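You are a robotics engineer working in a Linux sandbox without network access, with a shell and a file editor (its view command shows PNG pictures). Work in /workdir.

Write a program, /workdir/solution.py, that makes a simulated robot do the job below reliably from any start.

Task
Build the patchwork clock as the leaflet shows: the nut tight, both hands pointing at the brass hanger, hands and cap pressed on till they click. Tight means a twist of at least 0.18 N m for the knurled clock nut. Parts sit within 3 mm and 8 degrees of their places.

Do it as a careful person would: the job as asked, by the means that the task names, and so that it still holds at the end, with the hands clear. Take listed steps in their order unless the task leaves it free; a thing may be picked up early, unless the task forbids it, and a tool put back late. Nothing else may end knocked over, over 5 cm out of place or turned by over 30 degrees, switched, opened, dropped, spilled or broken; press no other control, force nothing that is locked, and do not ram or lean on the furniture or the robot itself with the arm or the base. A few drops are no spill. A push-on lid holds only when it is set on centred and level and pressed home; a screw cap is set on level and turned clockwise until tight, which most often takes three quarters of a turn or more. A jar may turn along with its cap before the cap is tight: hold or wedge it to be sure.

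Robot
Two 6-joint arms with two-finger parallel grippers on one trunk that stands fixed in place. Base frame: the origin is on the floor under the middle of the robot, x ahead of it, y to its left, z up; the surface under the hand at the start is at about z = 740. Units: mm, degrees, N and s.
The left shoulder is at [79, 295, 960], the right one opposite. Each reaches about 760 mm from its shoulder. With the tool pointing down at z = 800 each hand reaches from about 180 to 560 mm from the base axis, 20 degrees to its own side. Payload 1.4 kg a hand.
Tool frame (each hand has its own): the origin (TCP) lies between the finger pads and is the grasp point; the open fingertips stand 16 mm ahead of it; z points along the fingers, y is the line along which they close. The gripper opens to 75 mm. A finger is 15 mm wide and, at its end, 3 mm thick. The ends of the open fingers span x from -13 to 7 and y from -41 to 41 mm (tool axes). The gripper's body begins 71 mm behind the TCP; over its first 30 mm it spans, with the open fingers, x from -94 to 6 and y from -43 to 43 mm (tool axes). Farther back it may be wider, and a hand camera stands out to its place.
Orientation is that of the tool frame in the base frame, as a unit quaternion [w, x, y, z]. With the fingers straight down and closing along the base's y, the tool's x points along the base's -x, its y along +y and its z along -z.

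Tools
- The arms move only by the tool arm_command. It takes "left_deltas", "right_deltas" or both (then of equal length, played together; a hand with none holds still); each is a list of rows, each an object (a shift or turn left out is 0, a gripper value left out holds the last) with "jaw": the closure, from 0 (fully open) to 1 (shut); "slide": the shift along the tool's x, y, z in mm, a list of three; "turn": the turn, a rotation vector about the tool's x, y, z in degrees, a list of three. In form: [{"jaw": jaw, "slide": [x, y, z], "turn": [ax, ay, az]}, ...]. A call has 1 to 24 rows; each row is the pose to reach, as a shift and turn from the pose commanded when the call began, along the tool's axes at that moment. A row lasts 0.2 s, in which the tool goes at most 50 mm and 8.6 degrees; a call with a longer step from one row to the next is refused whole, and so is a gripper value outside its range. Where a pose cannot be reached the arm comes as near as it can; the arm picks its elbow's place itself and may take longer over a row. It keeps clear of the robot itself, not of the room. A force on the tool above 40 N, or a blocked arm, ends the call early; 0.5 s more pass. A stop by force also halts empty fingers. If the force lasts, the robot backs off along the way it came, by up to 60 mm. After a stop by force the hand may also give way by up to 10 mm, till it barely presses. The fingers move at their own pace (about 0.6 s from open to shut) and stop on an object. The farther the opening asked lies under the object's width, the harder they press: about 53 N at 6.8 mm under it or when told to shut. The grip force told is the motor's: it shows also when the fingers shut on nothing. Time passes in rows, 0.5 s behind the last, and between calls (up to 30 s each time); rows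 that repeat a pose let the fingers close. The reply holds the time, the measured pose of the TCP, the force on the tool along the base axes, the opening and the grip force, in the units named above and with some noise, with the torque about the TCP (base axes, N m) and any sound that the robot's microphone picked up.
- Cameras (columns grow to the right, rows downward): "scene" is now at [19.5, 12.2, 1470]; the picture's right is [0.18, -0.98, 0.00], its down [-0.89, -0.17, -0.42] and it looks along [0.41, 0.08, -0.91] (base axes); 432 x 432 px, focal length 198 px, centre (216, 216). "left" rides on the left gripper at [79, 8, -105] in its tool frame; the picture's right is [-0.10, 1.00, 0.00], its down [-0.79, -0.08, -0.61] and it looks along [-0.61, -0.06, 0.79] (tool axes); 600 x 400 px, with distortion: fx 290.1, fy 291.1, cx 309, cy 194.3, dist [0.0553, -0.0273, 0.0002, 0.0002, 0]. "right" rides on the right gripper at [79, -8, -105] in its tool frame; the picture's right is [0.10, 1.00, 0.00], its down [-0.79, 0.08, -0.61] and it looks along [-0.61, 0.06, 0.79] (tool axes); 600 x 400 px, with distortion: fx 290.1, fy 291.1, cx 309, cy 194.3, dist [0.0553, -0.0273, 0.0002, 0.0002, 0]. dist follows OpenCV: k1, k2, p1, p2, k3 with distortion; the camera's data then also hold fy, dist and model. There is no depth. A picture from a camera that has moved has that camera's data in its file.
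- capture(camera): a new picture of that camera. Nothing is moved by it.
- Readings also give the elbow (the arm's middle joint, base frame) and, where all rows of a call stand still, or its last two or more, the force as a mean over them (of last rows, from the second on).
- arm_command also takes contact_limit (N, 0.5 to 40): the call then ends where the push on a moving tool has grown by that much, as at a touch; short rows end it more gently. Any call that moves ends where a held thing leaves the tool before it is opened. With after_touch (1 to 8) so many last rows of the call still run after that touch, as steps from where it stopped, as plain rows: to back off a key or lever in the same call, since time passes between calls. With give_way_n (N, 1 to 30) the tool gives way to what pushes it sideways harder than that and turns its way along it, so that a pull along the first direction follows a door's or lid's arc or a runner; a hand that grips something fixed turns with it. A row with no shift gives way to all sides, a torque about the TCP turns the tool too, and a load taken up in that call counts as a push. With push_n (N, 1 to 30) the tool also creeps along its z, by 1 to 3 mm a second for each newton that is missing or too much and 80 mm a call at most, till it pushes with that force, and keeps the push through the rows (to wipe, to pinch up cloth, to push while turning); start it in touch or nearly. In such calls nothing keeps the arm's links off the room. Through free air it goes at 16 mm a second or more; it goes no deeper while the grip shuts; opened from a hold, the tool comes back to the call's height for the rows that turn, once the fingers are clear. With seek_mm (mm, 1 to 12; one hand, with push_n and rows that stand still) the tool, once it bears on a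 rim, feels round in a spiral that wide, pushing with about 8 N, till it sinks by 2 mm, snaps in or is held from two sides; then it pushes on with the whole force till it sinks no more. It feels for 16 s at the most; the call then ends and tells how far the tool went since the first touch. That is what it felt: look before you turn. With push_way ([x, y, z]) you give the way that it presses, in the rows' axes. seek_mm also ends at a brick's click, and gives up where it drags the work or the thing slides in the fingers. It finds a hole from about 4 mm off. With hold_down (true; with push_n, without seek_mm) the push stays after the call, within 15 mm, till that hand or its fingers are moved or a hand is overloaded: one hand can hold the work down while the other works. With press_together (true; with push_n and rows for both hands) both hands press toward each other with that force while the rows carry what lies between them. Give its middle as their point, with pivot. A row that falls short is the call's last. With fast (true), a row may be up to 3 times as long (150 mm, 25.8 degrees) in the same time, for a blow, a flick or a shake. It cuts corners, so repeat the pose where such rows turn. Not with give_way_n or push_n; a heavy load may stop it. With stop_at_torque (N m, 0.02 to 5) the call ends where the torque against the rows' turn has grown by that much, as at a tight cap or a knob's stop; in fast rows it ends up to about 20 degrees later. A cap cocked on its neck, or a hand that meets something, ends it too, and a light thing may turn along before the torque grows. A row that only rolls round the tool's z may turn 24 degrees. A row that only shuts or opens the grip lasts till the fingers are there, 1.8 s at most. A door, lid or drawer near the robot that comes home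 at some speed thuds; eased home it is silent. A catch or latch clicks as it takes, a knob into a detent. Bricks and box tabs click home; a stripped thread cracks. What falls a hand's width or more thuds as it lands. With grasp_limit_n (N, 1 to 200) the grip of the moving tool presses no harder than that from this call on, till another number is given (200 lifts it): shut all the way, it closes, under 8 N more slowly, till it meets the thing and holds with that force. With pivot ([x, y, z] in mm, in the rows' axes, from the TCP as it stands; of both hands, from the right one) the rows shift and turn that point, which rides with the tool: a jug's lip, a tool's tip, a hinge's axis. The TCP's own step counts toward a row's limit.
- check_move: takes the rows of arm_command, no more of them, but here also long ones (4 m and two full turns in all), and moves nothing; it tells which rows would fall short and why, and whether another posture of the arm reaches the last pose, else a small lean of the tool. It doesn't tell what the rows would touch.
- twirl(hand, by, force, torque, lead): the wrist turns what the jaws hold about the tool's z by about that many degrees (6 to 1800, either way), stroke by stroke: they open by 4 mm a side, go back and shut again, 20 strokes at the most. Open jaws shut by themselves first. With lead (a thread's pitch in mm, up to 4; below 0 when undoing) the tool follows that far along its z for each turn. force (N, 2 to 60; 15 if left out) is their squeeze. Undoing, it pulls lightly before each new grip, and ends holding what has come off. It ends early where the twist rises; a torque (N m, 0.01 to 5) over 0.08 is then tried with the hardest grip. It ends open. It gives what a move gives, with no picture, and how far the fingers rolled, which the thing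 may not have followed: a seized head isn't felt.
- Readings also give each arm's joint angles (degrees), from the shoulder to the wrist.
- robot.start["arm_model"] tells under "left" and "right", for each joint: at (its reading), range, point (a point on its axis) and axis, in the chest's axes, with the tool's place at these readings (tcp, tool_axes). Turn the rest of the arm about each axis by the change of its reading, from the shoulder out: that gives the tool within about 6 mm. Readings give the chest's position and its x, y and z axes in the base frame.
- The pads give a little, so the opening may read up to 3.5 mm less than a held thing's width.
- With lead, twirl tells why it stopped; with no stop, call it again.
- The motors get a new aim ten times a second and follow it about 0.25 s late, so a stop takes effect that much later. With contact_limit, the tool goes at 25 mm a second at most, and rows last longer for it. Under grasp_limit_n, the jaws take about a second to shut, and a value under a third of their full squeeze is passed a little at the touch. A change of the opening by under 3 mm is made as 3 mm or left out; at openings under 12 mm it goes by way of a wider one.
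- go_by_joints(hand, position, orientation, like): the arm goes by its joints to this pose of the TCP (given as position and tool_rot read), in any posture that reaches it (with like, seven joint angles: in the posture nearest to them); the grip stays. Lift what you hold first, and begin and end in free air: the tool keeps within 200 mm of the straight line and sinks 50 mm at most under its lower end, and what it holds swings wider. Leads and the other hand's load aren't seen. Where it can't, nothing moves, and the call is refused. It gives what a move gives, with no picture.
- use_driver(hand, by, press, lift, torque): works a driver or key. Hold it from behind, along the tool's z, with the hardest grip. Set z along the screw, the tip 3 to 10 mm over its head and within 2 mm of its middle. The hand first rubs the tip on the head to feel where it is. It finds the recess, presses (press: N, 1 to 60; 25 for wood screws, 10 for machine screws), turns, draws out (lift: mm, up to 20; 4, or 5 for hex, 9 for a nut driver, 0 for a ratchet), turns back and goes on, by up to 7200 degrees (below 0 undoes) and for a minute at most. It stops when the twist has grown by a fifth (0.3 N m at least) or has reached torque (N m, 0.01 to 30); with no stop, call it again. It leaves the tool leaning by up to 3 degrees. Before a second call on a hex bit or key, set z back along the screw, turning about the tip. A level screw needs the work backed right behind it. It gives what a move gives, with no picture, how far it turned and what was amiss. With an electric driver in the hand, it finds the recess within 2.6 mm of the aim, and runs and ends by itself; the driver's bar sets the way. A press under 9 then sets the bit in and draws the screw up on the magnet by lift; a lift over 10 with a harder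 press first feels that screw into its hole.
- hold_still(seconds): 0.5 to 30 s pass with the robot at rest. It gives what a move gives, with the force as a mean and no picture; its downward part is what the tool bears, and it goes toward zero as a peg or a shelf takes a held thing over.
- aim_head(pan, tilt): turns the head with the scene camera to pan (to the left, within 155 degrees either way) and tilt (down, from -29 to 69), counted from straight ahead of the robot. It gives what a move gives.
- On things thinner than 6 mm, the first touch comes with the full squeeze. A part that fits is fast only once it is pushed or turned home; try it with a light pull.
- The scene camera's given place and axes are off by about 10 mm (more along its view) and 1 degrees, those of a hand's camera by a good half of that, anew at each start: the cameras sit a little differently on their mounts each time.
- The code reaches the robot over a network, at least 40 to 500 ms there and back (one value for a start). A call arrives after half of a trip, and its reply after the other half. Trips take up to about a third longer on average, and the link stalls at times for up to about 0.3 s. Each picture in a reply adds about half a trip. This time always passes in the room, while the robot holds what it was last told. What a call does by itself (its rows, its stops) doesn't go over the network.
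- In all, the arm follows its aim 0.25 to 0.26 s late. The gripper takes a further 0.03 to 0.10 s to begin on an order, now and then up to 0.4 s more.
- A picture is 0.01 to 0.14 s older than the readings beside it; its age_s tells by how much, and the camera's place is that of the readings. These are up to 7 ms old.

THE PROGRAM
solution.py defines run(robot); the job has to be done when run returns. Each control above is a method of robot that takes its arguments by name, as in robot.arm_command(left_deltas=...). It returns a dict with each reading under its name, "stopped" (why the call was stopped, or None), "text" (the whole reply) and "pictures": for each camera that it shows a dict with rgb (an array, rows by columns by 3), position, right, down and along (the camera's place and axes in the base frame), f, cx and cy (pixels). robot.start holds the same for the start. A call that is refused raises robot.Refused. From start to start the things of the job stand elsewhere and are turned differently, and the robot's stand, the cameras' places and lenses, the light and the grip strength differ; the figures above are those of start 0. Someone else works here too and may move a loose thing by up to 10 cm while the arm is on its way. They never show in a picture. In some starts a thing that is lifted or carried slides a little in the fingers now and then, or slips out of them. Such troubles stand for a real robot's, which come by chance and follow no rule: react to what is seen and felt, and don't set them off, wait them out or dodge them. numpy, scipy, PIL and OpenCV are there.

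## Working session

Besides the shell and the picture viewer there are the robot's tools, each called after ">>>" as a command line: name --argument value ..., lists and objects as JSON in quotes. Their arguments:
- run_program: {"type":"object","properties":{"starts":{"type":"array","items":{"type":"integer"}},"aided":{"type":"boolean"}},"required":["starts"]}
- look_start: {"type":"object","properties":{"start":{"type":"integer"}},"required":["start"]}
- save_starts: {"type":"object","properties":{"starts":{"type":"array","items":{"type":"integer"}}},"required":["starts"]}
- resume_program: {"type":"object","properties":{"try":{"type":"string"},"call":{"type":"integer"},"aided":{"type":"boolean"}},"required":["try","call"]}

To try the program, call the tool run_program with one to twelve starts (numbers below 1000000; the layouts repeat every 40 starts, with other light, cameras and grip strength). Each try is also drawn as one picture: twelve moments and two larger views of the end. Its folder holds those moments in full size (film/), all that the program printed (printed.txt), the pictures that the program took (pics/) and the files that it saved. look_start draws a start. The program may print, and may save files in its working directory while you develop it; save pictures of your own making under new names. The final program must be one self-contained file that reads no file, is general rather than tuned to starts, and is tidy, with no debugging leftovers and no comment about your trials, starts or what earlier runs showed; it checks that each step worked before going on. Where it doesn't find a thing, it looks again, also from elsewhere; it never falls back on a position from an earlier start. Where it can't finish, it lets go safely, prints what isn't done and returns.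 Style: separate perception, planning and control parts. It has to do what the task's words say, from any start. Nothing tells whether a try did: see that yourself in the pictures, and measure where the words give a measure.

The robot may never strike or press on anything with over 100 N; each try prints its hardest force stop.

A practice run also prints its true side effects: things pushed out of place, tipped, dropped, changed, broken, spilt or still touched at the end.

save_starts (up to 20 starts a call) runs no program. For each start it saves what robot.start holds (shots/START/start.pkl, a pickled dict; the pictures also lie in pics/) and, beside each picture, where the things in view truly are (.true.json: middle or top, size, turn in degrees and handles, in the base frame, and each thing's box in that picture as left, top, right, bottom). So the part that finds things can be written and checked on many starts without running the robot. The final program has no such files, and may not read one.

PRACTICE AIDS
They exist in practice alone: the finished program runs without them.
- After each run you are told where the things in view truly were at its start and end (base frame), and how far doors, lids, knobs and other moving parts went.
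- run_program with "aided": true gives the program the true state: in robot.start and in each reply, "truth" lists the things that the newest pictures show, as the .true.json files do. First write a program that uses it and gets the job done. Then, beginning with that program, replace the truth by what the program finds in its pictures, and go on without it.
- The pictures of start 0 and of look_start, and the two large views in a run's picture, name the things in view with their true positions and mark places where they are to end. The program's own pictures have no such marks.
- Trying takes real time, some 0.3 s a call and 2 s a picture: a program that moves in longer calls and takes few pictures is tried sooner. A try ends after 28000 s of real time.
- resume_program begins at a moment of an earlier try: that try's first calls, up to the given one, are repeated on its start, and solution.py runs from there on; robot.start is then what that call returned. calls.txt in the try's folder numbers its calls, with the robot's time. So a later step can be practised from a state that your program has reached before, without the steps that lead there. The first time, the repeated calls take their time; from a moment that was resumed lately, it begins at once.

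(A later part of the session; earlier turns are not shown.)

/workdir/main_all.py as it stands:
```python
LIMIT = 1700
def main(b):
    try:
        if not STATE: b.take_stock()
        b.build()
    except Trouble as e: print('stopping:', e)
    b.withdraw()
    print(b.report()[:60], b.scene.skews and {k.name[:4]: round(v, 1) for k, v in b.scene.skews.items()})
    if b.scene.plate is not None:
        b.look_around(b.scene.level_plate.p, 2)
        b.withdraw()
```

>>> resume_program --try "042_start42" --call 1163 --aided true

```text
start 42: the program ran to its end; ended at 2705 s after 71 calls; force stops 0; side effects: none; picture: runs/045_start42/film.png
truly, at the start (base frame, mm): clock back plate middle [312.0, 87.0, 777.0], turned 87.0 degrees; red fabric petal middle [339.0, -404.0, 746.0], turned -119.0 degrees; yellow fabric petal middle [492.0, 118.0, 746.0], turned -108.0 degrees; green fabric petal middle [250.0, -95.0, 746.0], turned -158.0 degrees; blue fabric petal middle [551.0, 269.0, 746.0], turned 28.0 degrees; purple fabric petal middle [393.0, 250.0, 746.0], turned -106.0 degrees; pink fabric petal middle [551.0, -158.0, 746.0], turned 33.0 degrees; red fabric petal middle [293.0, 226.0, 746.0], turned 88.0 degrees; yellow fabric petal middle [509.0, -332.0, 746.0], turned -61.0 degrees; green fabric petal middle [401.0, 411.0, 746.0], turned -40.0 degrees; blue fabric petal middle [353.0, -122.0, 746.0], turned -100.0 degrees; purple fabric petal middle [596.0, -244.0, 746.0], turned 150.0 degrees; pink fabric petal middle [299.0, 303.0, 746.0], turned -158.0 degrees; centre medallion middle [601.0, 361.0, 744.0], turned -148.0 degrees; knurled clock nut middle [472.0, 22.0, 744.0], turned -178.0 degrees; short hour hand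 middle [196.0, -247.0, 743.0], turned 2.0 degrees
truly, at the end (base frame, mm): clock back plate middle [296.0, 98.0, 777.0], turned 89.0 degrees; red fabric petal middle [258.0, 99.0, 770.0], turned 90.0 degrees; yellow fabric petal middle [357.0, 70.0, 770.0], turned -122.0 degrees; green fabric petal middle [285.0, 145.0, 770.0], turned 29.0 degrees; blue fabric petal middle [312.0, 152.0, 770.0], turned -1.0 degrees; purple fabric petal middle [339.0, 144.0, 770.0], turned -30.0 degrees; pink fabric petal middle [358.0, 124.0, 770.0], turned -61.0 degrees; red fabric petal middle [364.0, 97.0, 770.0], turned -91.0 degrees; yellow fabric petal middle [265.0, 126.0, 770.0], turned 59.0 degrees; green fabric petal middle [337.0, 51.0, 770.0], turned -152.0 degrees; blue fabric petal middle [310.0, 44.0, 770.0], turned 180.0 degrees; purple fabric petal middle [284.0, 53.0, 770.0], turned 149.0 degrees; pink fabric petal middle [264.0, 72.0, 770.0], turned 119.0 degrees; centre medallion middle [311.0, 99.0, 780.0], turned 166.0 degrees; knurled clock nut middle [311.0, 98.0, 788.0], turned 87.0 degrees; short hour hand middle [291.0, 98.0, 797.0], turned 89.0 degrees
ile "solution.py", line 2932, in limited
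    if kind is MINUTE_HAND: raise RuntimeError('hour hand done')
                            ^^^^^^^^^^^^^^^^^^^^^^^^^^^^^^^^^^^^
RuntimeError: hour hand done

calls 1234 clock 2704.4 cpu 5
```

```bash
cd /workdir; for s in 40 46 43; do n=$(grep -m1 "TROUBLE.*force on the tool" runs/042_start$s/log.txt | sed 's/\[\([0-9]*\) .*/\1/'); echo "== $s $n"; W=200 ./lg 042_start$s "PLAN|TROUBLE|PRESS|TEXT|FEEL|FELT|LOWERED|sink|TWIST|GRIP|[A-Z_]{6,}$" $((n-14)) $((n+1)) | cut -c1-190; done
```

```text
== 40 1149
[1139 2546s] THREAD_ON
[1142 2553s] LOWERED [ 2.61 -0.36 44.8 ] rv[-0.24 -0.42 0.43] TRUE [ 1.6 0.5 45.5] 0 tilt 2
[1142 2553s] FEEL hour hand mouth z 45.5 depth 3.0
[1149 2566s] TEXT arm_command stopped in row 4 (left hand: the force on the tool passed its limit at 40 N (the readings are from after the stop; the commanded pose is now the measured one st
[1149 2566s] TROUBLE in wiggle the left arm stopped: stopped in row 4 (left hand: the force on the tool passed its limit at 40 N (the readings are from after the stop; the commanded pose is 
[1149 2566s] FREE_HANDS
== 46 472
[463 998s] FIT_PETAL
[468 1011s] sink left 4.31 [ 1.59 -1.94 5.73] rv[-0.26 0.35 0.23]
[468 1011s] FEEL purple petal mouth z 5.4 depth 5.4
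[472 1018s] TEXT arm_command stopped in row 5 (left hand: the force on the tool passed its limit at 40 N (the readings are from after the stop; the commanded pose is now the measured one sto
[472 1018s] TROUBLE in wiggle the left arm stopped: stopped in row 5 (left hand: the force on the tool passed its limit at 40 N (the readings are from after the stop; the commanded pose is n
[472 1018s] FREE_HANDS
== 43 1054
[1045 2127s] THREAD_ON
[1047 2132s] LOWERED [ 2.17 0.64 49.77] rv[ 0.34 -0.57 -0.07] TRUE [-12.4 0.7 29.5] -1 tilt 0
[1047 2132s] FEEL minute hand mouth z 50.5 depth 3.0
[1054 2144s] TEXT arm_command stopped in row 4 (left hand: the force on the tool passed its limit at 40 N (the readings are from after the stop; the commanded pose is now the measured one st
[1054 2144s] TROUBLE in wiggle the left arm stopped: stopped in row 4 (left hand: the force on the tool passed its limit at 40 N (the readings are from after the stop; the commanded pose is 
[1054 2144s] FREE_HANDS
```

```bash
cd /workdir && n=$(grep -m1 "PLAN ('minute" runs/042_start56/log.txt | sed 's/\[\([0-9]*\) .*/\1/'); W=200 ./lg 042_start56 "PLAN|TROUBLE|FEEL|FELT|LOWERED|on seat|corrected|squeeze" $n 1640 | cut -c1-175 | head -120
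```

```text
[898 1941s] PLAN (minute hand, right, lean, 5, exact, True, cramp 0, from, [ 317.17, -280.02, 740. ], to, [304.34, -58.47, 740. ], RELAY, q, [ 7., 25., 44., 18., 1., -8.], [42
[913 1972s] squeeze 15.9
[923 1992s] PLAN (minute hand, left, lean, 5, exact, True, cramp 0, from, [303.82, -60.29, 740. ], to, [342.98, 145.55, 801.5 ], seat, q, [-56., 54., -13., 44., -1., 4.], [-27
[946 2037s] squeeze 16.1
[950 2045s] on seat [ 3.71 -0.63 68.54] rv[ 0.7 1.92 -2.01] TRUE [-13.4 -0.1 29.5] 1 tilt 0
[952 2048s] on seat [ 0.61 1.06 58.88] rv[-0.51 -0.8 0.28] TRUE [-13.4 -0.1 29.5] 1 tilt 0
[954 2051s] on seat [-1.38 1.42 51.92] rv[-0.12 -0.71 1.04] TRUE [22.4 25.5 20. ] -132 tilt 0
[956 2056s] LOWERED [ 1.55 0.05 49.61] rv[-0.33 -1.1 0.91] TRUE [-13.4 -0.1 29.5] 1 tilt 0
[956 2056s] FEEL minute hand mouth z 50.5 depth 3.0
[958 2059s] corrected 0.46
[960 2065s] FELT True [-0.84 2.3 -4.96] TRUE [22.4 25.5 20. ] -132 tilt 0
[961 2067s] LOWERED [-1.64 0.94 45.23] rv[ 0.22 -0.17 1.04] TRUE [22.4 25.5 20. ] -132 tilt 0
[961 2067s] FEEL minute hand mouth z 45.5 depth 3.0
[963 2070s] corrected 0.19
[993 2127s] FELT False [-0.3 0.29 0.05] TRUE [22.4 25.5 20. ] -132 tilt 0
[997 2133s] on seat [-2.02 1.43 63.82] rv[0.84 1.28 0.81] TRUE [-13.5 -1.1 29.5] 1 tilt 0
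[999 2136s] on seat [ 1.52 -0.56 59.28] rv[0.23 0.62 0.08] TRUE [-13.5 -1.1 29.5] 1 tilt 0
[1001 2138s] on seat [ 0.16 -0.09 53.55] rv[-0.57 -1.15 0.93] TRUE [-13.5 -1.1 29.5] 1 tilt 0
[1003 2144s] LOWERED [ 1.48 -0.92 49.8 ] rv[-0.69 -1.37 0.92] TRUE [-13.5 -1.1 29.5] 1 tilt 0
[1003 2144s] FEEL minute hand mouth z 50.5 depth 3.0
[1005 2147s] corrected -0.21
[1016 2169s] FELT True [ 0.25 0.69 -5.18] TRUE [22.4 25.5 20. ] -132 tilt 0
[1017 2172s] LOWERED [-0.14 -0.36 45.17] rv[ 0.04 -0.52 0.79] TRUE [22.4 25.5 20. ] -132 tilt 0
[1017 2172s] FEEL minute hand mouth z 45.5 depth 3.0
[1019 2175s] corrected 0.46
[1049 2231s] FELT False [-0.68 -0.07 -0.02] TRUE [22.3 24.5 20. ] -132 tilt 0
[1053 2238s] on seat [-3.1 2.9 64.25] rv[0.53 1.15 0.54] TRUE [-13.4 -0.1 29.5] 1 tilt 0
[1055 2240s] on seat [-2.52 1.48 57.06] rv[-0.12 -0.21 1.59] TRUE [-13.4 -0.1 29.5] 1 tilt 0
[1057 2243s] on seat [-2.46 2.65 51.79] rv[ 0.31 0.32 -0.45] TRUE [22.3 24.5 20. ] -132 tilt 0
[1059 2248s] LOWERED [-1.73 1.28 45.23] rv[ 0.47 0.58 -0.34] TRUE [22.3 24.5 20. ] -132 tilt 0
[1059 2248s] FEEL minute hand mouth z 45.5 depth 3.0
[1061 2251s] corrected -0.01
[1091 2309s] FELT False [-0.71 0.5 -0.07] TRUE [22.4 25.5 20. ] -132 tilt 0
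[1095 2315s] on seat [ 2.02 -1.61 67.07] rv[ 1.06 2.4 -0.47] TRUE [-13.4 -0.1 29.5] 1 tilt 0
[1097 2319s] on seat [-0.17 0.47 60.09] rv[-0.83 -1.03 0.3 ] TRUE [-13.4 -0.1 29.5] 1 tilt 0
[1099 2321s] on seat [-1.64 1.05 52.57] rv[-0.39 -0.78 1.67] TRUE [-13.4 -0.1 29.5] 1 tilt 0
[1101 2326s] LOWERED [ 1.46 -1.23 50.16] rv[-0.61 -1.27 1.4 ] TRUE [-13.4 -0.1 29.5] 1 tilt 0
[1101 2326s] FEEL minute hand mouth z 50.5 depth 3.0
[1103 2329s] corrected -0.10
[1111 2347s] FELT True [ 1.43 -0.41 -5.32] TRUE [22.7 24.1 20. ] -133 tilt 0
[1112 2349s] LOWERED [ 0.79 -1.78 45.59] rv[-0.39 -0.77 1.34] TRUE [22.7 24.1 20. ] -133 tilt 0
[1112 2349s] FEEL minute hand mouth z 45.5 depth 3.0
[1114 2352s] corrected 0.24
[1144 2410s] FELT False [-0.78 0.33 -0.01] TRUE [22.7 24.1 20. ] -133 tilt 0
[1146 2414s] TROUBLE in fit_on_shaft the minute hand does not go down the shaft
[1173 2480s] PLAN (minute hand, left, lean, 5, exact, True, cramp 0, from, [298.88, -60.35, 740. ], to, [342.24, 146.05, 801.5 ], seat, q, [-55., 53., -11., 44., 0., -16.], [-
[1196 2530s] squeeze 16.9
[1200 2538s] on seat [-3.98 0.43 68.53] rv[ 0.35 0.79 -1.73] TRUE [-13.4 -0.1 29.5] 1 tilt 0
[1202 2541s] on seat [-0.93 -0.26 60.6 ] rv[-0.15 -0.03 -0.34] TRUE [-13.4 -0.1 29.5] 1 tilt 0
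[1204 2543s] on seat [-0.68 -0.75 55.56] rv[-0.4 -0.53 0.02] TRUE [-13.4 -0.1 29.5] 1 tilt 0
[1206 2548s] LOWERED [ 2.75 -1.92 50.08] rv[-0.8 -1.45 -0.24] TRUE [-13.4 -0.1 29.5] 1 tilt 0
[1206 2548s] FEEL minute hand mouth z 50.5 depth 3.0
[1208 2552s] corrected 0.35
[1219 2574s] FELT True [ 0.1 -0.42 -5.11] TRUE [22.7 24.1 20. ] -133 tilt 0
[1220 2576s] LOWERED [ 0.41 -0.44 45.46] rv[ 0.52 -0.6 -0.53] TRUE [22.7 24.1 20. ] -133 tilt 0
[1220 2576s] FEEL minute hand mouth z 45.5 depth 3.0
[1222 2580s] corrected 0.40
[1252 2636s] FELT False [-0.22 0.2 -0.05] TRUE [22.7 24.1 20. ] -133 tilt 0
[1256 2642s] on seat [ 0.55 0.18 65.37] rv[ 0.09 1.32 -0.18] TRUE [-13.5 -1.1 29.5] 1 tilt 0
[1258 2645s] on seat [ 1.51 -1.41 60.02] rv[-0.19 0.12 -0.41] TRUE [-13.5 -1.1 29.5] 1 tilt 0
[1260 2648s] on seat [ 1.19 -0.59 54.12] rv[-0.12 -0.45 -0.37] TRUE [-13.5 -1.1 29.5] 1 tilt 0
[1262 2653s] LOWERED [ 2.16 -1.42 50.29] rv[-0.16 -0.99 -0.29] TRUE [-13.5 -1.1 29.5] 1 tilt 0
[1262 2653s] FEEL minute hand mouth z 50.5 depth 3.0
[1264 2656s] corrected -0.09
[1272 2673s] FELT True [ 0.34 0.28 -5.25] TRUE [22.4 25.5 20. ] -132 tilt 0
[1273 2676s] LOWERED [ 0.36 -0.48 45.2 ] rv[ 0.56 -0.32 -0.41] TRUE [22.4 25.5 20. ] -132 tilt 0
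[1273 2676s] FEEL minute hand mouth z 45.5 depth 3.0
[1275 2679s] corrected 0.25
[1305 2736s] FELT False [-0.12 0.32 -0.01] TRUE [22.4 25.5 20. ] -132 tilt 0
[1309 2742s] on seat [-2.02 0.62 65.02] rv[ 0.1 1.4 -0.13] TRUE [-12.4 -0.2 29.5] 1 tilt 0
[1311 2745s] on seat [-0.25 -0.8 59.53] rv[ 0.04 0.02 -0.04] TRUE [-12.4 -0.2 29.5] 1 tilt 0
[1313 2747s] on seat [ 1.86 -1.89 56.4 ] rv[-0.31 -0.6 -0.38] TRUE [-12.4 -0.2 29.5] 1 tilt 0
[1315 2753s] LOWERED [ 0.23 -0.23 50.21] rv[-0.34 -0.65 -0.55] TRUE [-12.4 -0.2 29.5] 1 tilt 0
[1315 2753s] FEEL minute hand mouth z 50.5 depth 3.0
[1316 2756s] FELT True [-1.02 -0.22 -5.3 ] TRUE [22.4 25.5 20. ] -132 tilt 0
[1317 2758s] LOWERED [-0.33 0.27 45.12] rv[-0.2 -0.44 -0.65] TRUE [22.4 25.5 20. ] -132 tilt 0
[1317 2758s] FEEL minute hand mouth z 45.5 depth 3.0
[1319 2761s] corrected 0.22
[1349 2818s] FELT False [-0.25 -0.3 -0.12] TRUE [22.4 25.5 20. ] -132 tilt 0
[1353 2824s] on seat [-2.34 0.56 64.87] rv[ 0.46 0.86 -0.61] TRUE [-13.4 -0.1 29.5] 1 tilt 0
[1355 2827s] on seat [ 2.04 -0.41 61.23] rv[-0.34 -0.26 -0.43] TRUE [-13.4 -0.1 29.5] 1 tilt 0
[1357 2830s] on seat [ 2.68 -0.32 55.47] rv[-0.15 0.19 -0.39] TRUE [-13.4 -0.1 29.5] 1 tilt 0
[1359 2835s] LOWERED [ 1.84 -0.23 50.2 ] rv[-0.2 -0.27 -0.26] TRUE [-13.4 -0.1 29.5] 1 tilt 0
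[1359 2835s] FEEL minute hand mouth z 50.5 depth 3.0
[1361 2838s] corrected -0.05
[1363 2844s] FELT True [-3. -0.9 -4.7] TRUE [22.4 25.5 20. ] -132 tilt 0
[1364 2846s] LOWERED [-1.7 0.48 45.64] rv[ 0.47 0.67 -0.77] TRUE [22.4 25.5 20. ] -132 tilt 0
[1364 2846s] FEEL minute hand mouth z 45.5 depth 3.0
[1366 2849s] corrected 0.31
[1396 2906s] FELT False [-0.02 0.32 0.18] TRUE [22.4 25.5 20. ] -132 tilt 0
[1398 2910s] TROUBLE in fit_on_shaft the minute hand does not go down the shaft
[1426 2977s] PLAN (minute hand, left, lean, 5, exact, True, cramp 0, from, [291.77, -59.25, 740. ], to, [343.86, 145.44, 801.5 ], seat, q, [-55., 51., -8., 43., 2., -36.], [-2
[1442 3018s] squeeze 15.6
[1446 3026s] on seat [-4.11 -1.91 66.74] rv[ 0.34 0.99 -1.94] TRUE [-13.4 -0.1 29.5] 1 tilt 0
[1448 3029s] on seat [-0.03 -0.9 60.36] rv[-0.25 0.05 -0.16] TRUE [-13.4 -0.1 29.5] 1 tilt 0
[1450 3032s] on seat [ 0.26 0.2 55.12] rv[-0.23 -0.8 -0.84] TRUE [-13.4 -0.1 29.5] 1 tilt 0
[1452 3037s] LOWERED [ 1.82 -1.19 50.75] rv[-0.57 -1.44 -0.9 ] TRUE [-13.4 -0.1 29.5] 1 tilt 0
[1452 3037s] FEEL minute hand mouth z 50.5 depth 3.0
[1454 3040s] corrected -0.23
[1456 3045s] FELT True [-3.07 -0.14 -5.03] TRUE [22.4 25.5 20. ] -132 tilt 0
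[1457 3048s] LOWERED [-1.57 0.78 45.47] rv[ 0.1 -0.25 -1.33] TRUE [22.4 25.5 20. ] -132 tilt 0
[1457 3048s] FEEL minute hand mouth z 45.5 depth 3.0
[1459 3051s] corrected 0.32
[1489 3107s] FELT False [-0.76 -0.34 0.16] TRUE [22.3 24.5 20. ] -132 tilt 0
[1493 3114s] on seat [ 2.81 0.82 67.02] rv[-0.83 0.81 0.72] TRUE [-13.4 -0.1 29.5] 1 tilt 0
[1495 3116s] on seat [ 1.4 0.06 59.12] rv[-0.14 -0.67 -0.22] TRUE [-13.4 -0.1 29.5] 1 tilt 0
[1497 3119s] on seat [-0.43 -0.58 54.64] rv[ 0.24 -1.01 -1.45] TRUE [-13.4 -0.1 29.5] 1 tilt 0
[1499 3124s] LOWERED [ 1.32 -0.05 50.4 ] rv[-0.03 -1.21 -1.58] TRUE [-13.4 -0.1 29.5] 1 tilt 0
[1499 3124s] FEEL minute hand mouth z 50.5 depth 3.0
[1501 3127s] corrected -0.29
[1509 3144s] FELT True [-2.98 -0.66 -5.31] TRUE [22.3 24.5 20. ] -132 tilt 0
[1510 3146s] LOWERED [-1.59 0.35 45.25] rv[ 0.36 -0.1 -2.27] TRUE [22.3 24.5 20. ] -132 tilt 0
[1510 3146s] FEEL minute hand mouth z 45.5 depth 3.0
[1512 3150s] corrected 0.45
[1514 3155s] FELT True [-1.68 -0.43 -6.55] TRUE [22.3 24.5 20. ] -132 tilt 0
[1515 3157s] LOWERED [-1.38 -0.45 38.86] rv[ 0.38 0.19 -2.42] TRUE [22.3 24.5 20. ] -132 tilt 0
[1529 3178s] PLAN (cap, right, lean, 30, exact, True, cramp 0, from, [ 480.4 , -235.23, 740. ], to, [290., -40., 740.], RELAY, q, [11., 36., 28., -2., -5., 10.], [ 48., 25., 4
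[1547 3214s] squeeze 13.8
[1557 3234s] PLAN (cap, left, lean, 5, exact, True, cramp 0, from, [291.12, -42.3 , 740. ], to, [350.02, 147.49, 809.5 ], seat, q, [-56., 49., -4., 40., -1., 4.], [-27., 26., 
[1575 3269s] squeeze 13.4
```

```bash
cd /workdir && ls && wc -l src/*.py && cat build.py && df -h . | tail -1
```

```text
__pycache__
an1.py
an2.py
an3.py
an4.py
an5.py
an6.py
base0.py
base1.py
build.py
cal0.py
ctl0.py
dev.py
e1.py
e2.py
e3.py
e4.py
ed.py
ent.py
fails.py
final.py
fing0.py
fing1.py
fitplate.py
harness.py
hooks.py
kin0.py
lg
lint.py
main1.py
main2.py
main3.py
main4.py
main5.py
main_all.py
main_hh.py
main_short.py
mkbench.py
mkhand.py
mkstock.py
mont.py
pics
probe.py
reach.py
runs
sf.py
shapefit.py
shots
show.py
solution.py
src
src_036
src_037
src_038
src_038b
src_040
src_042
start0
t1.py
t10.py
t11.py
t12.py
t13.py
t14.py
t15.py
t16.py
t2.py
t3.py
t4.py
t42.py
t43.py
t44.py
t45.py
t46.py
t47.py
t48.py
t49.py
t5.py
t50.py
t6.py
t7.py
t8.py
t9.py
tb2.py
tb3.py
tbench.py
tblade.py
tcal.py
tcal2.py
tcov.py
tdepth.py
tfar.py
tfar2.py
thand1.py
thold.py
thold2.py
tkin1.py
tkin2.py
tkin3.py
tkin4.py
tkin5.py
tl.py
tlag.py
tmask.py
tmed0.py
tmed1.py
tmisses.py
tmp
tnear.py
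topt.py
tpl.py
tpl2.py
tpl3.py
tpl4.py
tplat.py
tplate.py
tplmove.py
trel.py
trev.py
tru.py
tseat.py
tseat2.py
tseat3.py
tseat4.py
tsight.py
tslid.py
tsp.py
tstock.py
tsure.py
tsz.py
ttrace.py
tyel.py
util.py
vis0.py
zoom.py
   219 src/a_geometry.py
   124 src/b_shapes.py
   681 src/c_perception.py
   610 src/d_planning.py
   314 src/e_control.py
   825 src/f_task.py
  2773 total
#!/usr/bin/env python
"""build.py [main.py] [run:call ...]  ->  solution.py with the dev harness; 'final' -> the clean file"""
import sys,glob,base64,zlib,re
src=''.join(open(f).read() for f in sorted(glob.glob('/workdir/src/*.py')))
if sys.argv[1:]==['final']:
    open('/workdir/solution.py','w').write(src);sys.exit()
main=[a for a in sys.argv[1:] if a.endswith('.py')] or ['main_all.py'];states=[]
for a in sys.argv[1:]:
    if ':' in a:
        run,n=a.split(':');d='/workdir/runs/'+run
        clock=int(re.search(r'\[%s (\d+)s\] CHECKPOINT'%n,open(d+'/log.txt').read())[1])
        states.append((clock,int(n),base64.b64encode(zlib.compress(open(f'{d}/state_{n}.pkl','rb').read())).decode()))
open('/workdir/solution.py','w').write(src+open('/workdir/harness.py').read()+'STATES=%r\n'%states+open('/workdir/hooks.py').read()+open(main[0]).read())
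/dev/vda        252G   19G   63G  24% /
```

```bash
cd /workdir && cat src/e_control.py
```

```text
# ======================================================================== control


class Trouble(Exception):
    """A step did not go as planned."""


class Stopped(Trouble):
    """The robot ended a move early."""


class Moved(Trouble):
    """A loose part is not where it was seen."""


class Arm:
    """One arm, driven joint by joint so that friction and springiness can be made up for."""

    FRICTION = np.array([0.4, 0.33, 0.33, 0.65, 0.7, 0.62])     # degrees by which an unloaded joint trails its command
    LINK_MASSES = np.array([1.0, 1.0, 1.2])                     # kg: upper arm, forearm and hand
    STIFFNESS = np.array([80.0, 80, 80, 10, 10, 10])            # N m per radian
    LEAST_STEP = np.array([0.55, 0.7, 0.8, 0.65, 0.6, 0.6])     # the least by which each is sure to break loose
    YIELD = 0.2                                                 # mm for each N that the readings sink beyond the fingers
    PLAY = 0.12                                                 # degrees lost between a motor and its link
    BASE, SHOULDER, PITCH = TRIMMERS = [0, 1, 3]                # the joints that make the fine moves

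    def __init__(self, robot, side):
        self.robot, self.side, self.kin = robot, side, Kinematics(side)
        self.sounds = ""
        self.note(robot.start)
        picture = robot.start["pictures"][side]
        axes = nearest_rotation(np.column_stack([picture["right"], picture["down"], picture["along"]]))
        self.mount = self.kin.as_read(self.reading).inverse() @ Pose(picture["position"], axes)
        self.white = table_colour(picture["rgb"])
        self.command = self.reading.copy()
        self.in_step = False                                    # whether self.command is known to be the robot's
        self.way = np.zeros(6)                                  # the way each joint was last driven
        self.bias = np.zeros(6)                                 # command less reading where a joint is slack
        self.lag = np.zeros(6)                                  # how much more than its friction it trails in a move
        self.step_lag = np.full(6, -0.05)                       # and in a short step

    def note(self, reply):
        """Takes the readings of a reply; the joint angles are refined by the finer reading of the tool's pose."""
        side, kin = self.side, self.kin
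        q = kin.joints_from_reading(reply[side + "_joint angles"])
        error = kin.as_read(q).step_to(Pose(reply[side + "_position"], from_quaternion(reply[side + "_tool_rot"])))
        weight = np.repeat([10.0, 20.0], 3)
        rows = np.vstack([kin.jacobian(q) * weight[:, None], 25 * np.eye(6)])
        self.reading = q + np.linalg.lstsq(rows, np.r_[error * weight, np.zeros(6)], rcond=None)[0]
        self.opening = float(np.clip(reply[side + "_grip_width"], 0, FULL_OPENING))
        self.force = np.array(reply.get(side + "_mean force", reply[side + "_wrist_force"]))
        self.torque = np.array(reply[side + "_ft_torque"])
        self.sounds += reply.get("text", "")

    @property
    def q(self):
        return self.reading + self.kin.offsets

    @property
    def tool(self):
        return self.kin.forward(self.q)

    @property
    def slack(self):
        """The command under which no joint pushes either way."""
        return self.reading + self.bias

    @property
    def twist_felt(self):
        """The clockwise twist (N m) beyond the last joint's friction: the lesser of two ways to reckon it."""
        spring = np.radians(self.command - self.slack)[5] * self.STIFFNESS[5]
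        return min(spring, self.torque[2]) - np.radians(self.FRICTION[5]) * self.STIFFNESS[5]

    @property
    def heard_click(self):
        return "snap" in self.sounds or "click" in self.sounds

    def friction(self, q=None):
        """Degrees by which each joint trails its command; the shoulder and the elbow the more, the more they bear."""
        tool, points, axes = self.kin.chain(self.q if q is None else q)
        middles = (points[[1, 2, 4]] + [points[2], points[3], tool.p]) / 2
        moments = [self.LINK_MASSES[j - 1:] @ np.cross(axes[j], middles[j - 1:] - points[j])[:, 2] for j in (1, 2)]
        return self.FRICTION + np.r_[0, 0.0012 * np.abs(moments), 0, 0, 0]

    def look(self):
        reply = self.robot.capture(camera=self.side)
        self.sounds += reply["text"]
        return View(reply["pictures"][self.side], self.reading, self.tool, self.mount, self.opening, self.white)

    @staticmethod
    def row(change):
        return {"slide": change.p.tolist(), "turn": to_rotvec(change.R).tolist()}

    def rows_through(self, commands):
        """The commands, with as many between them as keep each row within the robot's limits."""
        kin, rows = self.kin, [self.command]
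        for command in np.clip(commands, kin.low - [0, 0, 6, 1, 1, 1], kin.high + 1):
            for count in itertools.count(int((abs(command - rows[-1]) / [8, 8, 8, 6, 6, 8]).max()) + 1):
                between = np.linspace(rows[-1], command, count + 1)
                poses = [kin.forward(q) for q in between]
                steps = np.array([a.step_to(b) for a, b in zip(poses, poses[1:])]).reshape(-1, 2, 3)
                if (np.linalg.norm(steps, axis=2) < [43, 7.7]).all():
                    break
            rows += list(between[1:])
        return rows[1:]

    def send(self, commands, jaw=None, **options):
        """Plays joint commands as rows of tool poses."""
        while len(commands):
            commands, origin = self.rows_through(commands), self.kin.as_read(self.command).inverse()
            rows, commands = commands[:24], commands[24:]
            deltas = [self.row(origin @ self.kin.as_read(row)) for row in rows]
            if jaw is not None:
                deltas[0]["jaw"] = float(jaw)
            try:
                reply = self.robot.arm_command(**{self.side + "_deltas": deltas}, **options)
            except self.robot.Refused as refusal:
                raise Trouble(f"a move of the {self.side} arm was refused: {refusal}")
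            self.note(reply)
            self.command = rows[-1]
            if reply["stopped"]:
                self.command, self.way, self.in_step = self.slack, np.zeros(6), False
                raise Stopped(f"the {self.side} arm stopped: {reply['stopped']}")
            if "out of reach" in reply["text"]:
                self.get_in_step()
            if "leant on" in reply["text"]:
                raise Trouble(f"the {self.side} arm has touched something")

    def can_reach(self, tools, opening):
        """Asks the robot whether its body leaves the way clear to these poses, coming from farther out."""
        origin = self.kin.as_read(self.command).inverse()
        way = [Pose([340, tools[0].p[1], 900], tools[0].R), *tools]
        rows = [self.row(origin @ self.kin.as_read(self.kin.inverse(tool) - self.kin.offsets)) for tool in way]
        rows[0]["jaw"] = 1 - opening / FULL_OPENING
        return "robot's body" not in self.robot.check_move(**{self.side + "_deltas": rows})["text"]

    def get_in_step(self):
        """Gives the arm an absolute command for where it stands, so that its command is known again."""
        self.command, self.way = np.clip(self.slack, self.kin.low + 1, self.kin.high - 1), np.zeros(6)
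        pose = self.kin.as_read(self.command)
        try:
            self.note(self.robot.go_by_joints(hand=self.side, position=pose.p.tolist(), orientation=to_quaternion(pose.R),
                                              like=self.kin.reading_from_joints(self.command)))
            self.in_step = True
        except self.robot.Refused:
            self.in_step = False

    def lead(self, path):
        """Commands, a row for each joint waypoint, that lead each joint by its friction and the wrist by a row."""
        at, commands = self.reading, []
        first = command = np.clip(self.command, self.slack - self.friction(), self.slack + self.friction())
        for q in path:
            goal = q - self.kin.offsets
            moves = abs(goal - at) > 0.08
            self.way = np.where(moves, np.sign(goal - at), self.way)
            at = np.where(moves, goal, at)
            command = np.where(moves, goal + self.bias + self.way * (self.friction(q) + self.lag), command)
            commands.append(command)
        commands = np.array([first] + commands)
        commands[:-1, 3:] = commands[1:, 3:]
        return list(commands)

    def learn(self, lag, error, gain):
        """Shares the error of each driven joint out between its bias and its lag."""
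        self.bias[:] = np.clip(self.bias + gain / 2 * error, -0.5, 0.5)
        lag[:] = np.clip(lag + gain / 2 * self.way * error, -0.35, 0.35)

    def follow(self, path, rest=3, jaw=None, learning=True):
        before, commands = self.reading, self.lead(path)
        self.send(commands + commands[-1:] * rest, jaw)
        if rest >= 3 and learning:
            error = np.clip(self.command - self.slack - self.way * (self.friction() + self.lag), -0.4, 0.4)
            self.learn(self.lag, error * ((self.reading - before) * self.way > 0.5), 0.3)

    def line(self, goal, step=5.0, free=True):
        """Takes the tool straight to a pose, by so many millimetres a row; free: whether it is sure to touch nothing."""
        start = self.tool
        change = start.step_to(goal)
        turns = self.kin.nearest(goal, FINGERTIP) - self.q
        count = int(max(np.linalg.norm(change[:3]), 4 * abs(turns[:5]).max(), abs(turns[5])) / step) + 1
        self.follow([self.kin.nearest(start.nudged(change * share), FINGERTIP)
                     for share in np.linspace(0, 1, count + 1)[1:]], learning=free)

    def relax(self):
        self.send([self.slack] * 2)
        self.way = np.zeros(6)

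    def rise(self, height, rest=3):
        """Lets go of any push and goes straight up, gently at first."""
        start = self.tool
        heights = [h for h in (1, 2.5, 5, 8) if h < height] + list(np.arange(12, height, 7)) + [height]
        path = [self.kin.nearest(start.raised(h), FINGERTIP) for h in heights]
        self.relax()
        self.follow(path, rest)

    def step(self, turns, ways):
        """Turns joints a little, each arriving the given way, if need be after backing off. The rest stay slack."""
        slack, goal, friction = self.slack, self.reading + turns, self.friction()
        run_up = np.maximum(self.LEAST_STEP - turns * ways, 0)
        backs = (run_up > 0) & (ways != 0)
        backs[self.SHOULDER] &= ways[self.SHOULDER] > 0
        away = slack - backs * ways * (np.maximum(run_up, self.LEAST_STEP) + friction + self.lag)
        there = slack + turns + ways * (friction + self.step_lag)
        self.send([away] * (2 if backs.any() else 1) + [there] * 4 + [slack + turns])
        self.way = ways
        self.learn(self.step_lag, np.clip(goal - self.reading, -0.3, 0.3) * abs(ways), 0.4)

    def trims(self, point, place):
        """The turns of the trimming joints that take a point on the tool to a place, and the shift by each degree."""
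        here, turns = self.tool(point), np.zeros(6)
        rates = self.kin.jacobian(self.q, here)[:3]
        turns[self.TRIMMERS] = np.linalg.solve(rates[:, self.TRIMMERS], place - here)
        return turns, rates

    def misses(self, point, place):
        """For each joint, its share in how far a point on the tool would miss a place if the shoulder lowered it."""
        turns, rates = self.trims(point, place)
        lowering = rates[:, self.SHOULDER] / rates[2, self.SHOULDER]
        return abs(turns) * np.linalg.norm(rates - np.outer(lowering, rates[2]), axis=0)

    def poise(self, point, place, gaps, tolerance, retreat=UP):
        """Hovers so that the shoulder alone will land a point of the tool on a place.

        gaps: the least and the greatest height over it; retreat: the way in which there is room to back off.
        """
        learnt = self.bias.copy(), self.step_lag.copy()
        for leeway in [0] * 5 + [0.3, 0.3, 0.6, 1, 1.5, 1.5]:
            turns, rates = self.trims(point, place)
            drop = -rates[2, self.SHOULDER]
            gap, ways = turns[self.SHOULDER] * drop, np.zeros(6)
            if gaps[0] - leeway <= gap and min(gap, self.tool(point)[2] - place[2]) <= gaps[1] + leeway:
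                ways = np.where(np.asarray(retreat) @ rates > 0, -1.0, 1.0)
                ways *= self.misses(point, place) > tolerance + leeway
                if not ways.any():
                    return
            else:
                turns[self.SHOULDER] -= np.mean(gaps) / drop
                ways[self.SHOULDER] = np.sign(turns[self.SHOULDER])
            self.step(turns * abs(ways), ways)
        self.bias, self.step_lag = learnt
        raise Trouble(f"something is in the way of the {self.side} hand")

    def sink(self, point, height):
        """Lowers a point on the tool to a height, or against what stops it, by the shoulder alone."""
        here, start = self.tool(point), self.slack
        self.way = np.eye(6)[self.SHOULDER]
        start += self.way * (self.friction() + self.lag)
        goal = start + self.way * (height - here[2]) / self.kin.jacobian(self.q, here)[2, self.SHOULDER]
        self.send(list(np.linspace(start, goal, int(abs(height - here[2]) / 3) + 2)) + [goal] * 2)

    def wind_up(self, point, force, torque=(0, 0, 0), q=None):
        """By how much each joint's command must lead for a point on the tool to push (N) and twist (N m) so hard."""
        q = self.q if q is None else q
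        J = self.kin.jacobian(q, self.kin.forward(q)(point))
        return np.degrees((np.degrees(J[:3].T @ force) / 1000 + J[3:].T @ torque) / self.STIFFNESS)

    def ease_to(self, goal, rows=3):
        self.send(list(np.linspace(self.command, goal, rows + 1)[1:]) + [goal] * 2)

    def drag(self, point, shift, pull):
        """Slides a point of the tool over what it rests on, pressing lightly, against a friction of so many N."""
        turns, _ = self.trims(point, self.tool(point) + shift)
        self.way = np.sign(turns)
        self.way[self.SHOULDER] = -1 if turns[self.SHOULDER] < -0.15 else 1
        turns[[self.BASE, self.PITCH]] += self.PLAY * self.way[[self.BASE, self.PITCH]]
        resting = self.slack + self.wind_up(point, -2.0 * UP)
        eased = resting - self.friction() * np.eye(6)[self.SHOULDER]
        goal = (resting + turns + self.wind_up(point, pull * unit(shift))
                + self.way * (self.friction() + self.lag))
        self.send([eased] + list(np.linspace(eased, goal, 4)) + [goal] * 2)

    def wiggle(self, point, push):
        """Presses a point of the tool down and sways it round, so that what has caught in a mouth slides in."""
        self.way = np.eye(6)[self.SHOULDER]
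        pressing = self.slack + self.wind_up(point, -push * UP) + self.way * self.friction()
        sways = np.array([self.wind_up(point, 2.0 * rot_z(angle)[:, 0]) for angle in range(0, 480, 60)])
        driven = [self.BASE, self.PITCH]
        sways[:, driven] *= 1 + self.FRICTION[driven] / abs(sways[:, driven]).max(0)
        self.send([(self.command + pressing) / 2, pressing, *(pressing + sways), pressing, pressing])

    def press(self, point, force, torque=(0, 0, 0), rows=3):
        spring = self.wind_up(point, force, torque)
        self.way = np.sign(spring) * (abs(spring) > 0.3)
        self.ease_to(self.slack + spring + np.clip(spring, -0.5, 0.5) * [0, 1, 1, 0, 0, 0], rows)

    def let_up(self, point):
        """Takes a hard push off gradually."""
        self.press(point, -3 * UP, rows=6)

    def push_along(self, path, point, push, **options):
        """Follows joint waypoints while a point on the tool pushes down with so many N."""
        commands = [command + self.wind_up(point, -push * UP, q=q)
                    for command, q in zip(self.lead(path), [self.q] + path)]
        self.send(commands + commands[-1:] * 2, **options)

    def wipe(self, point, shift, push):
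        """Presses a point of the tool down and draws it along a straight line."""
        self.press(point, -push * UP)
        self.push_along([self.kin.nearest(self.tool.shifted(shift * share), point) for share in np.linspace(0, 1, 19)[1:]],
                        point, push)

    def twist(self, point, angle, push=0.0, end=None, **options):
        """Turns the tool about the upright through a point on it, which pushes down; end: the pose to arrive in."""
        end = end or self.tool.swung(point, angle)
        self.push_along([self.kin.nearest(end.swung(point, -left), point)
                         for left in np.linspace(angle, 0, int(abs(angle) / 7) + 2)[1:]], point, push, **options)

    def open(self, opening):
        self.send([self.command] * 2, 1 - min(opening, FULL_OPENING) / FULL_OPENING)

    def squeeze(self, force):
        self.send([self.command] * 4, 1, grasp_limit_n=force)
```

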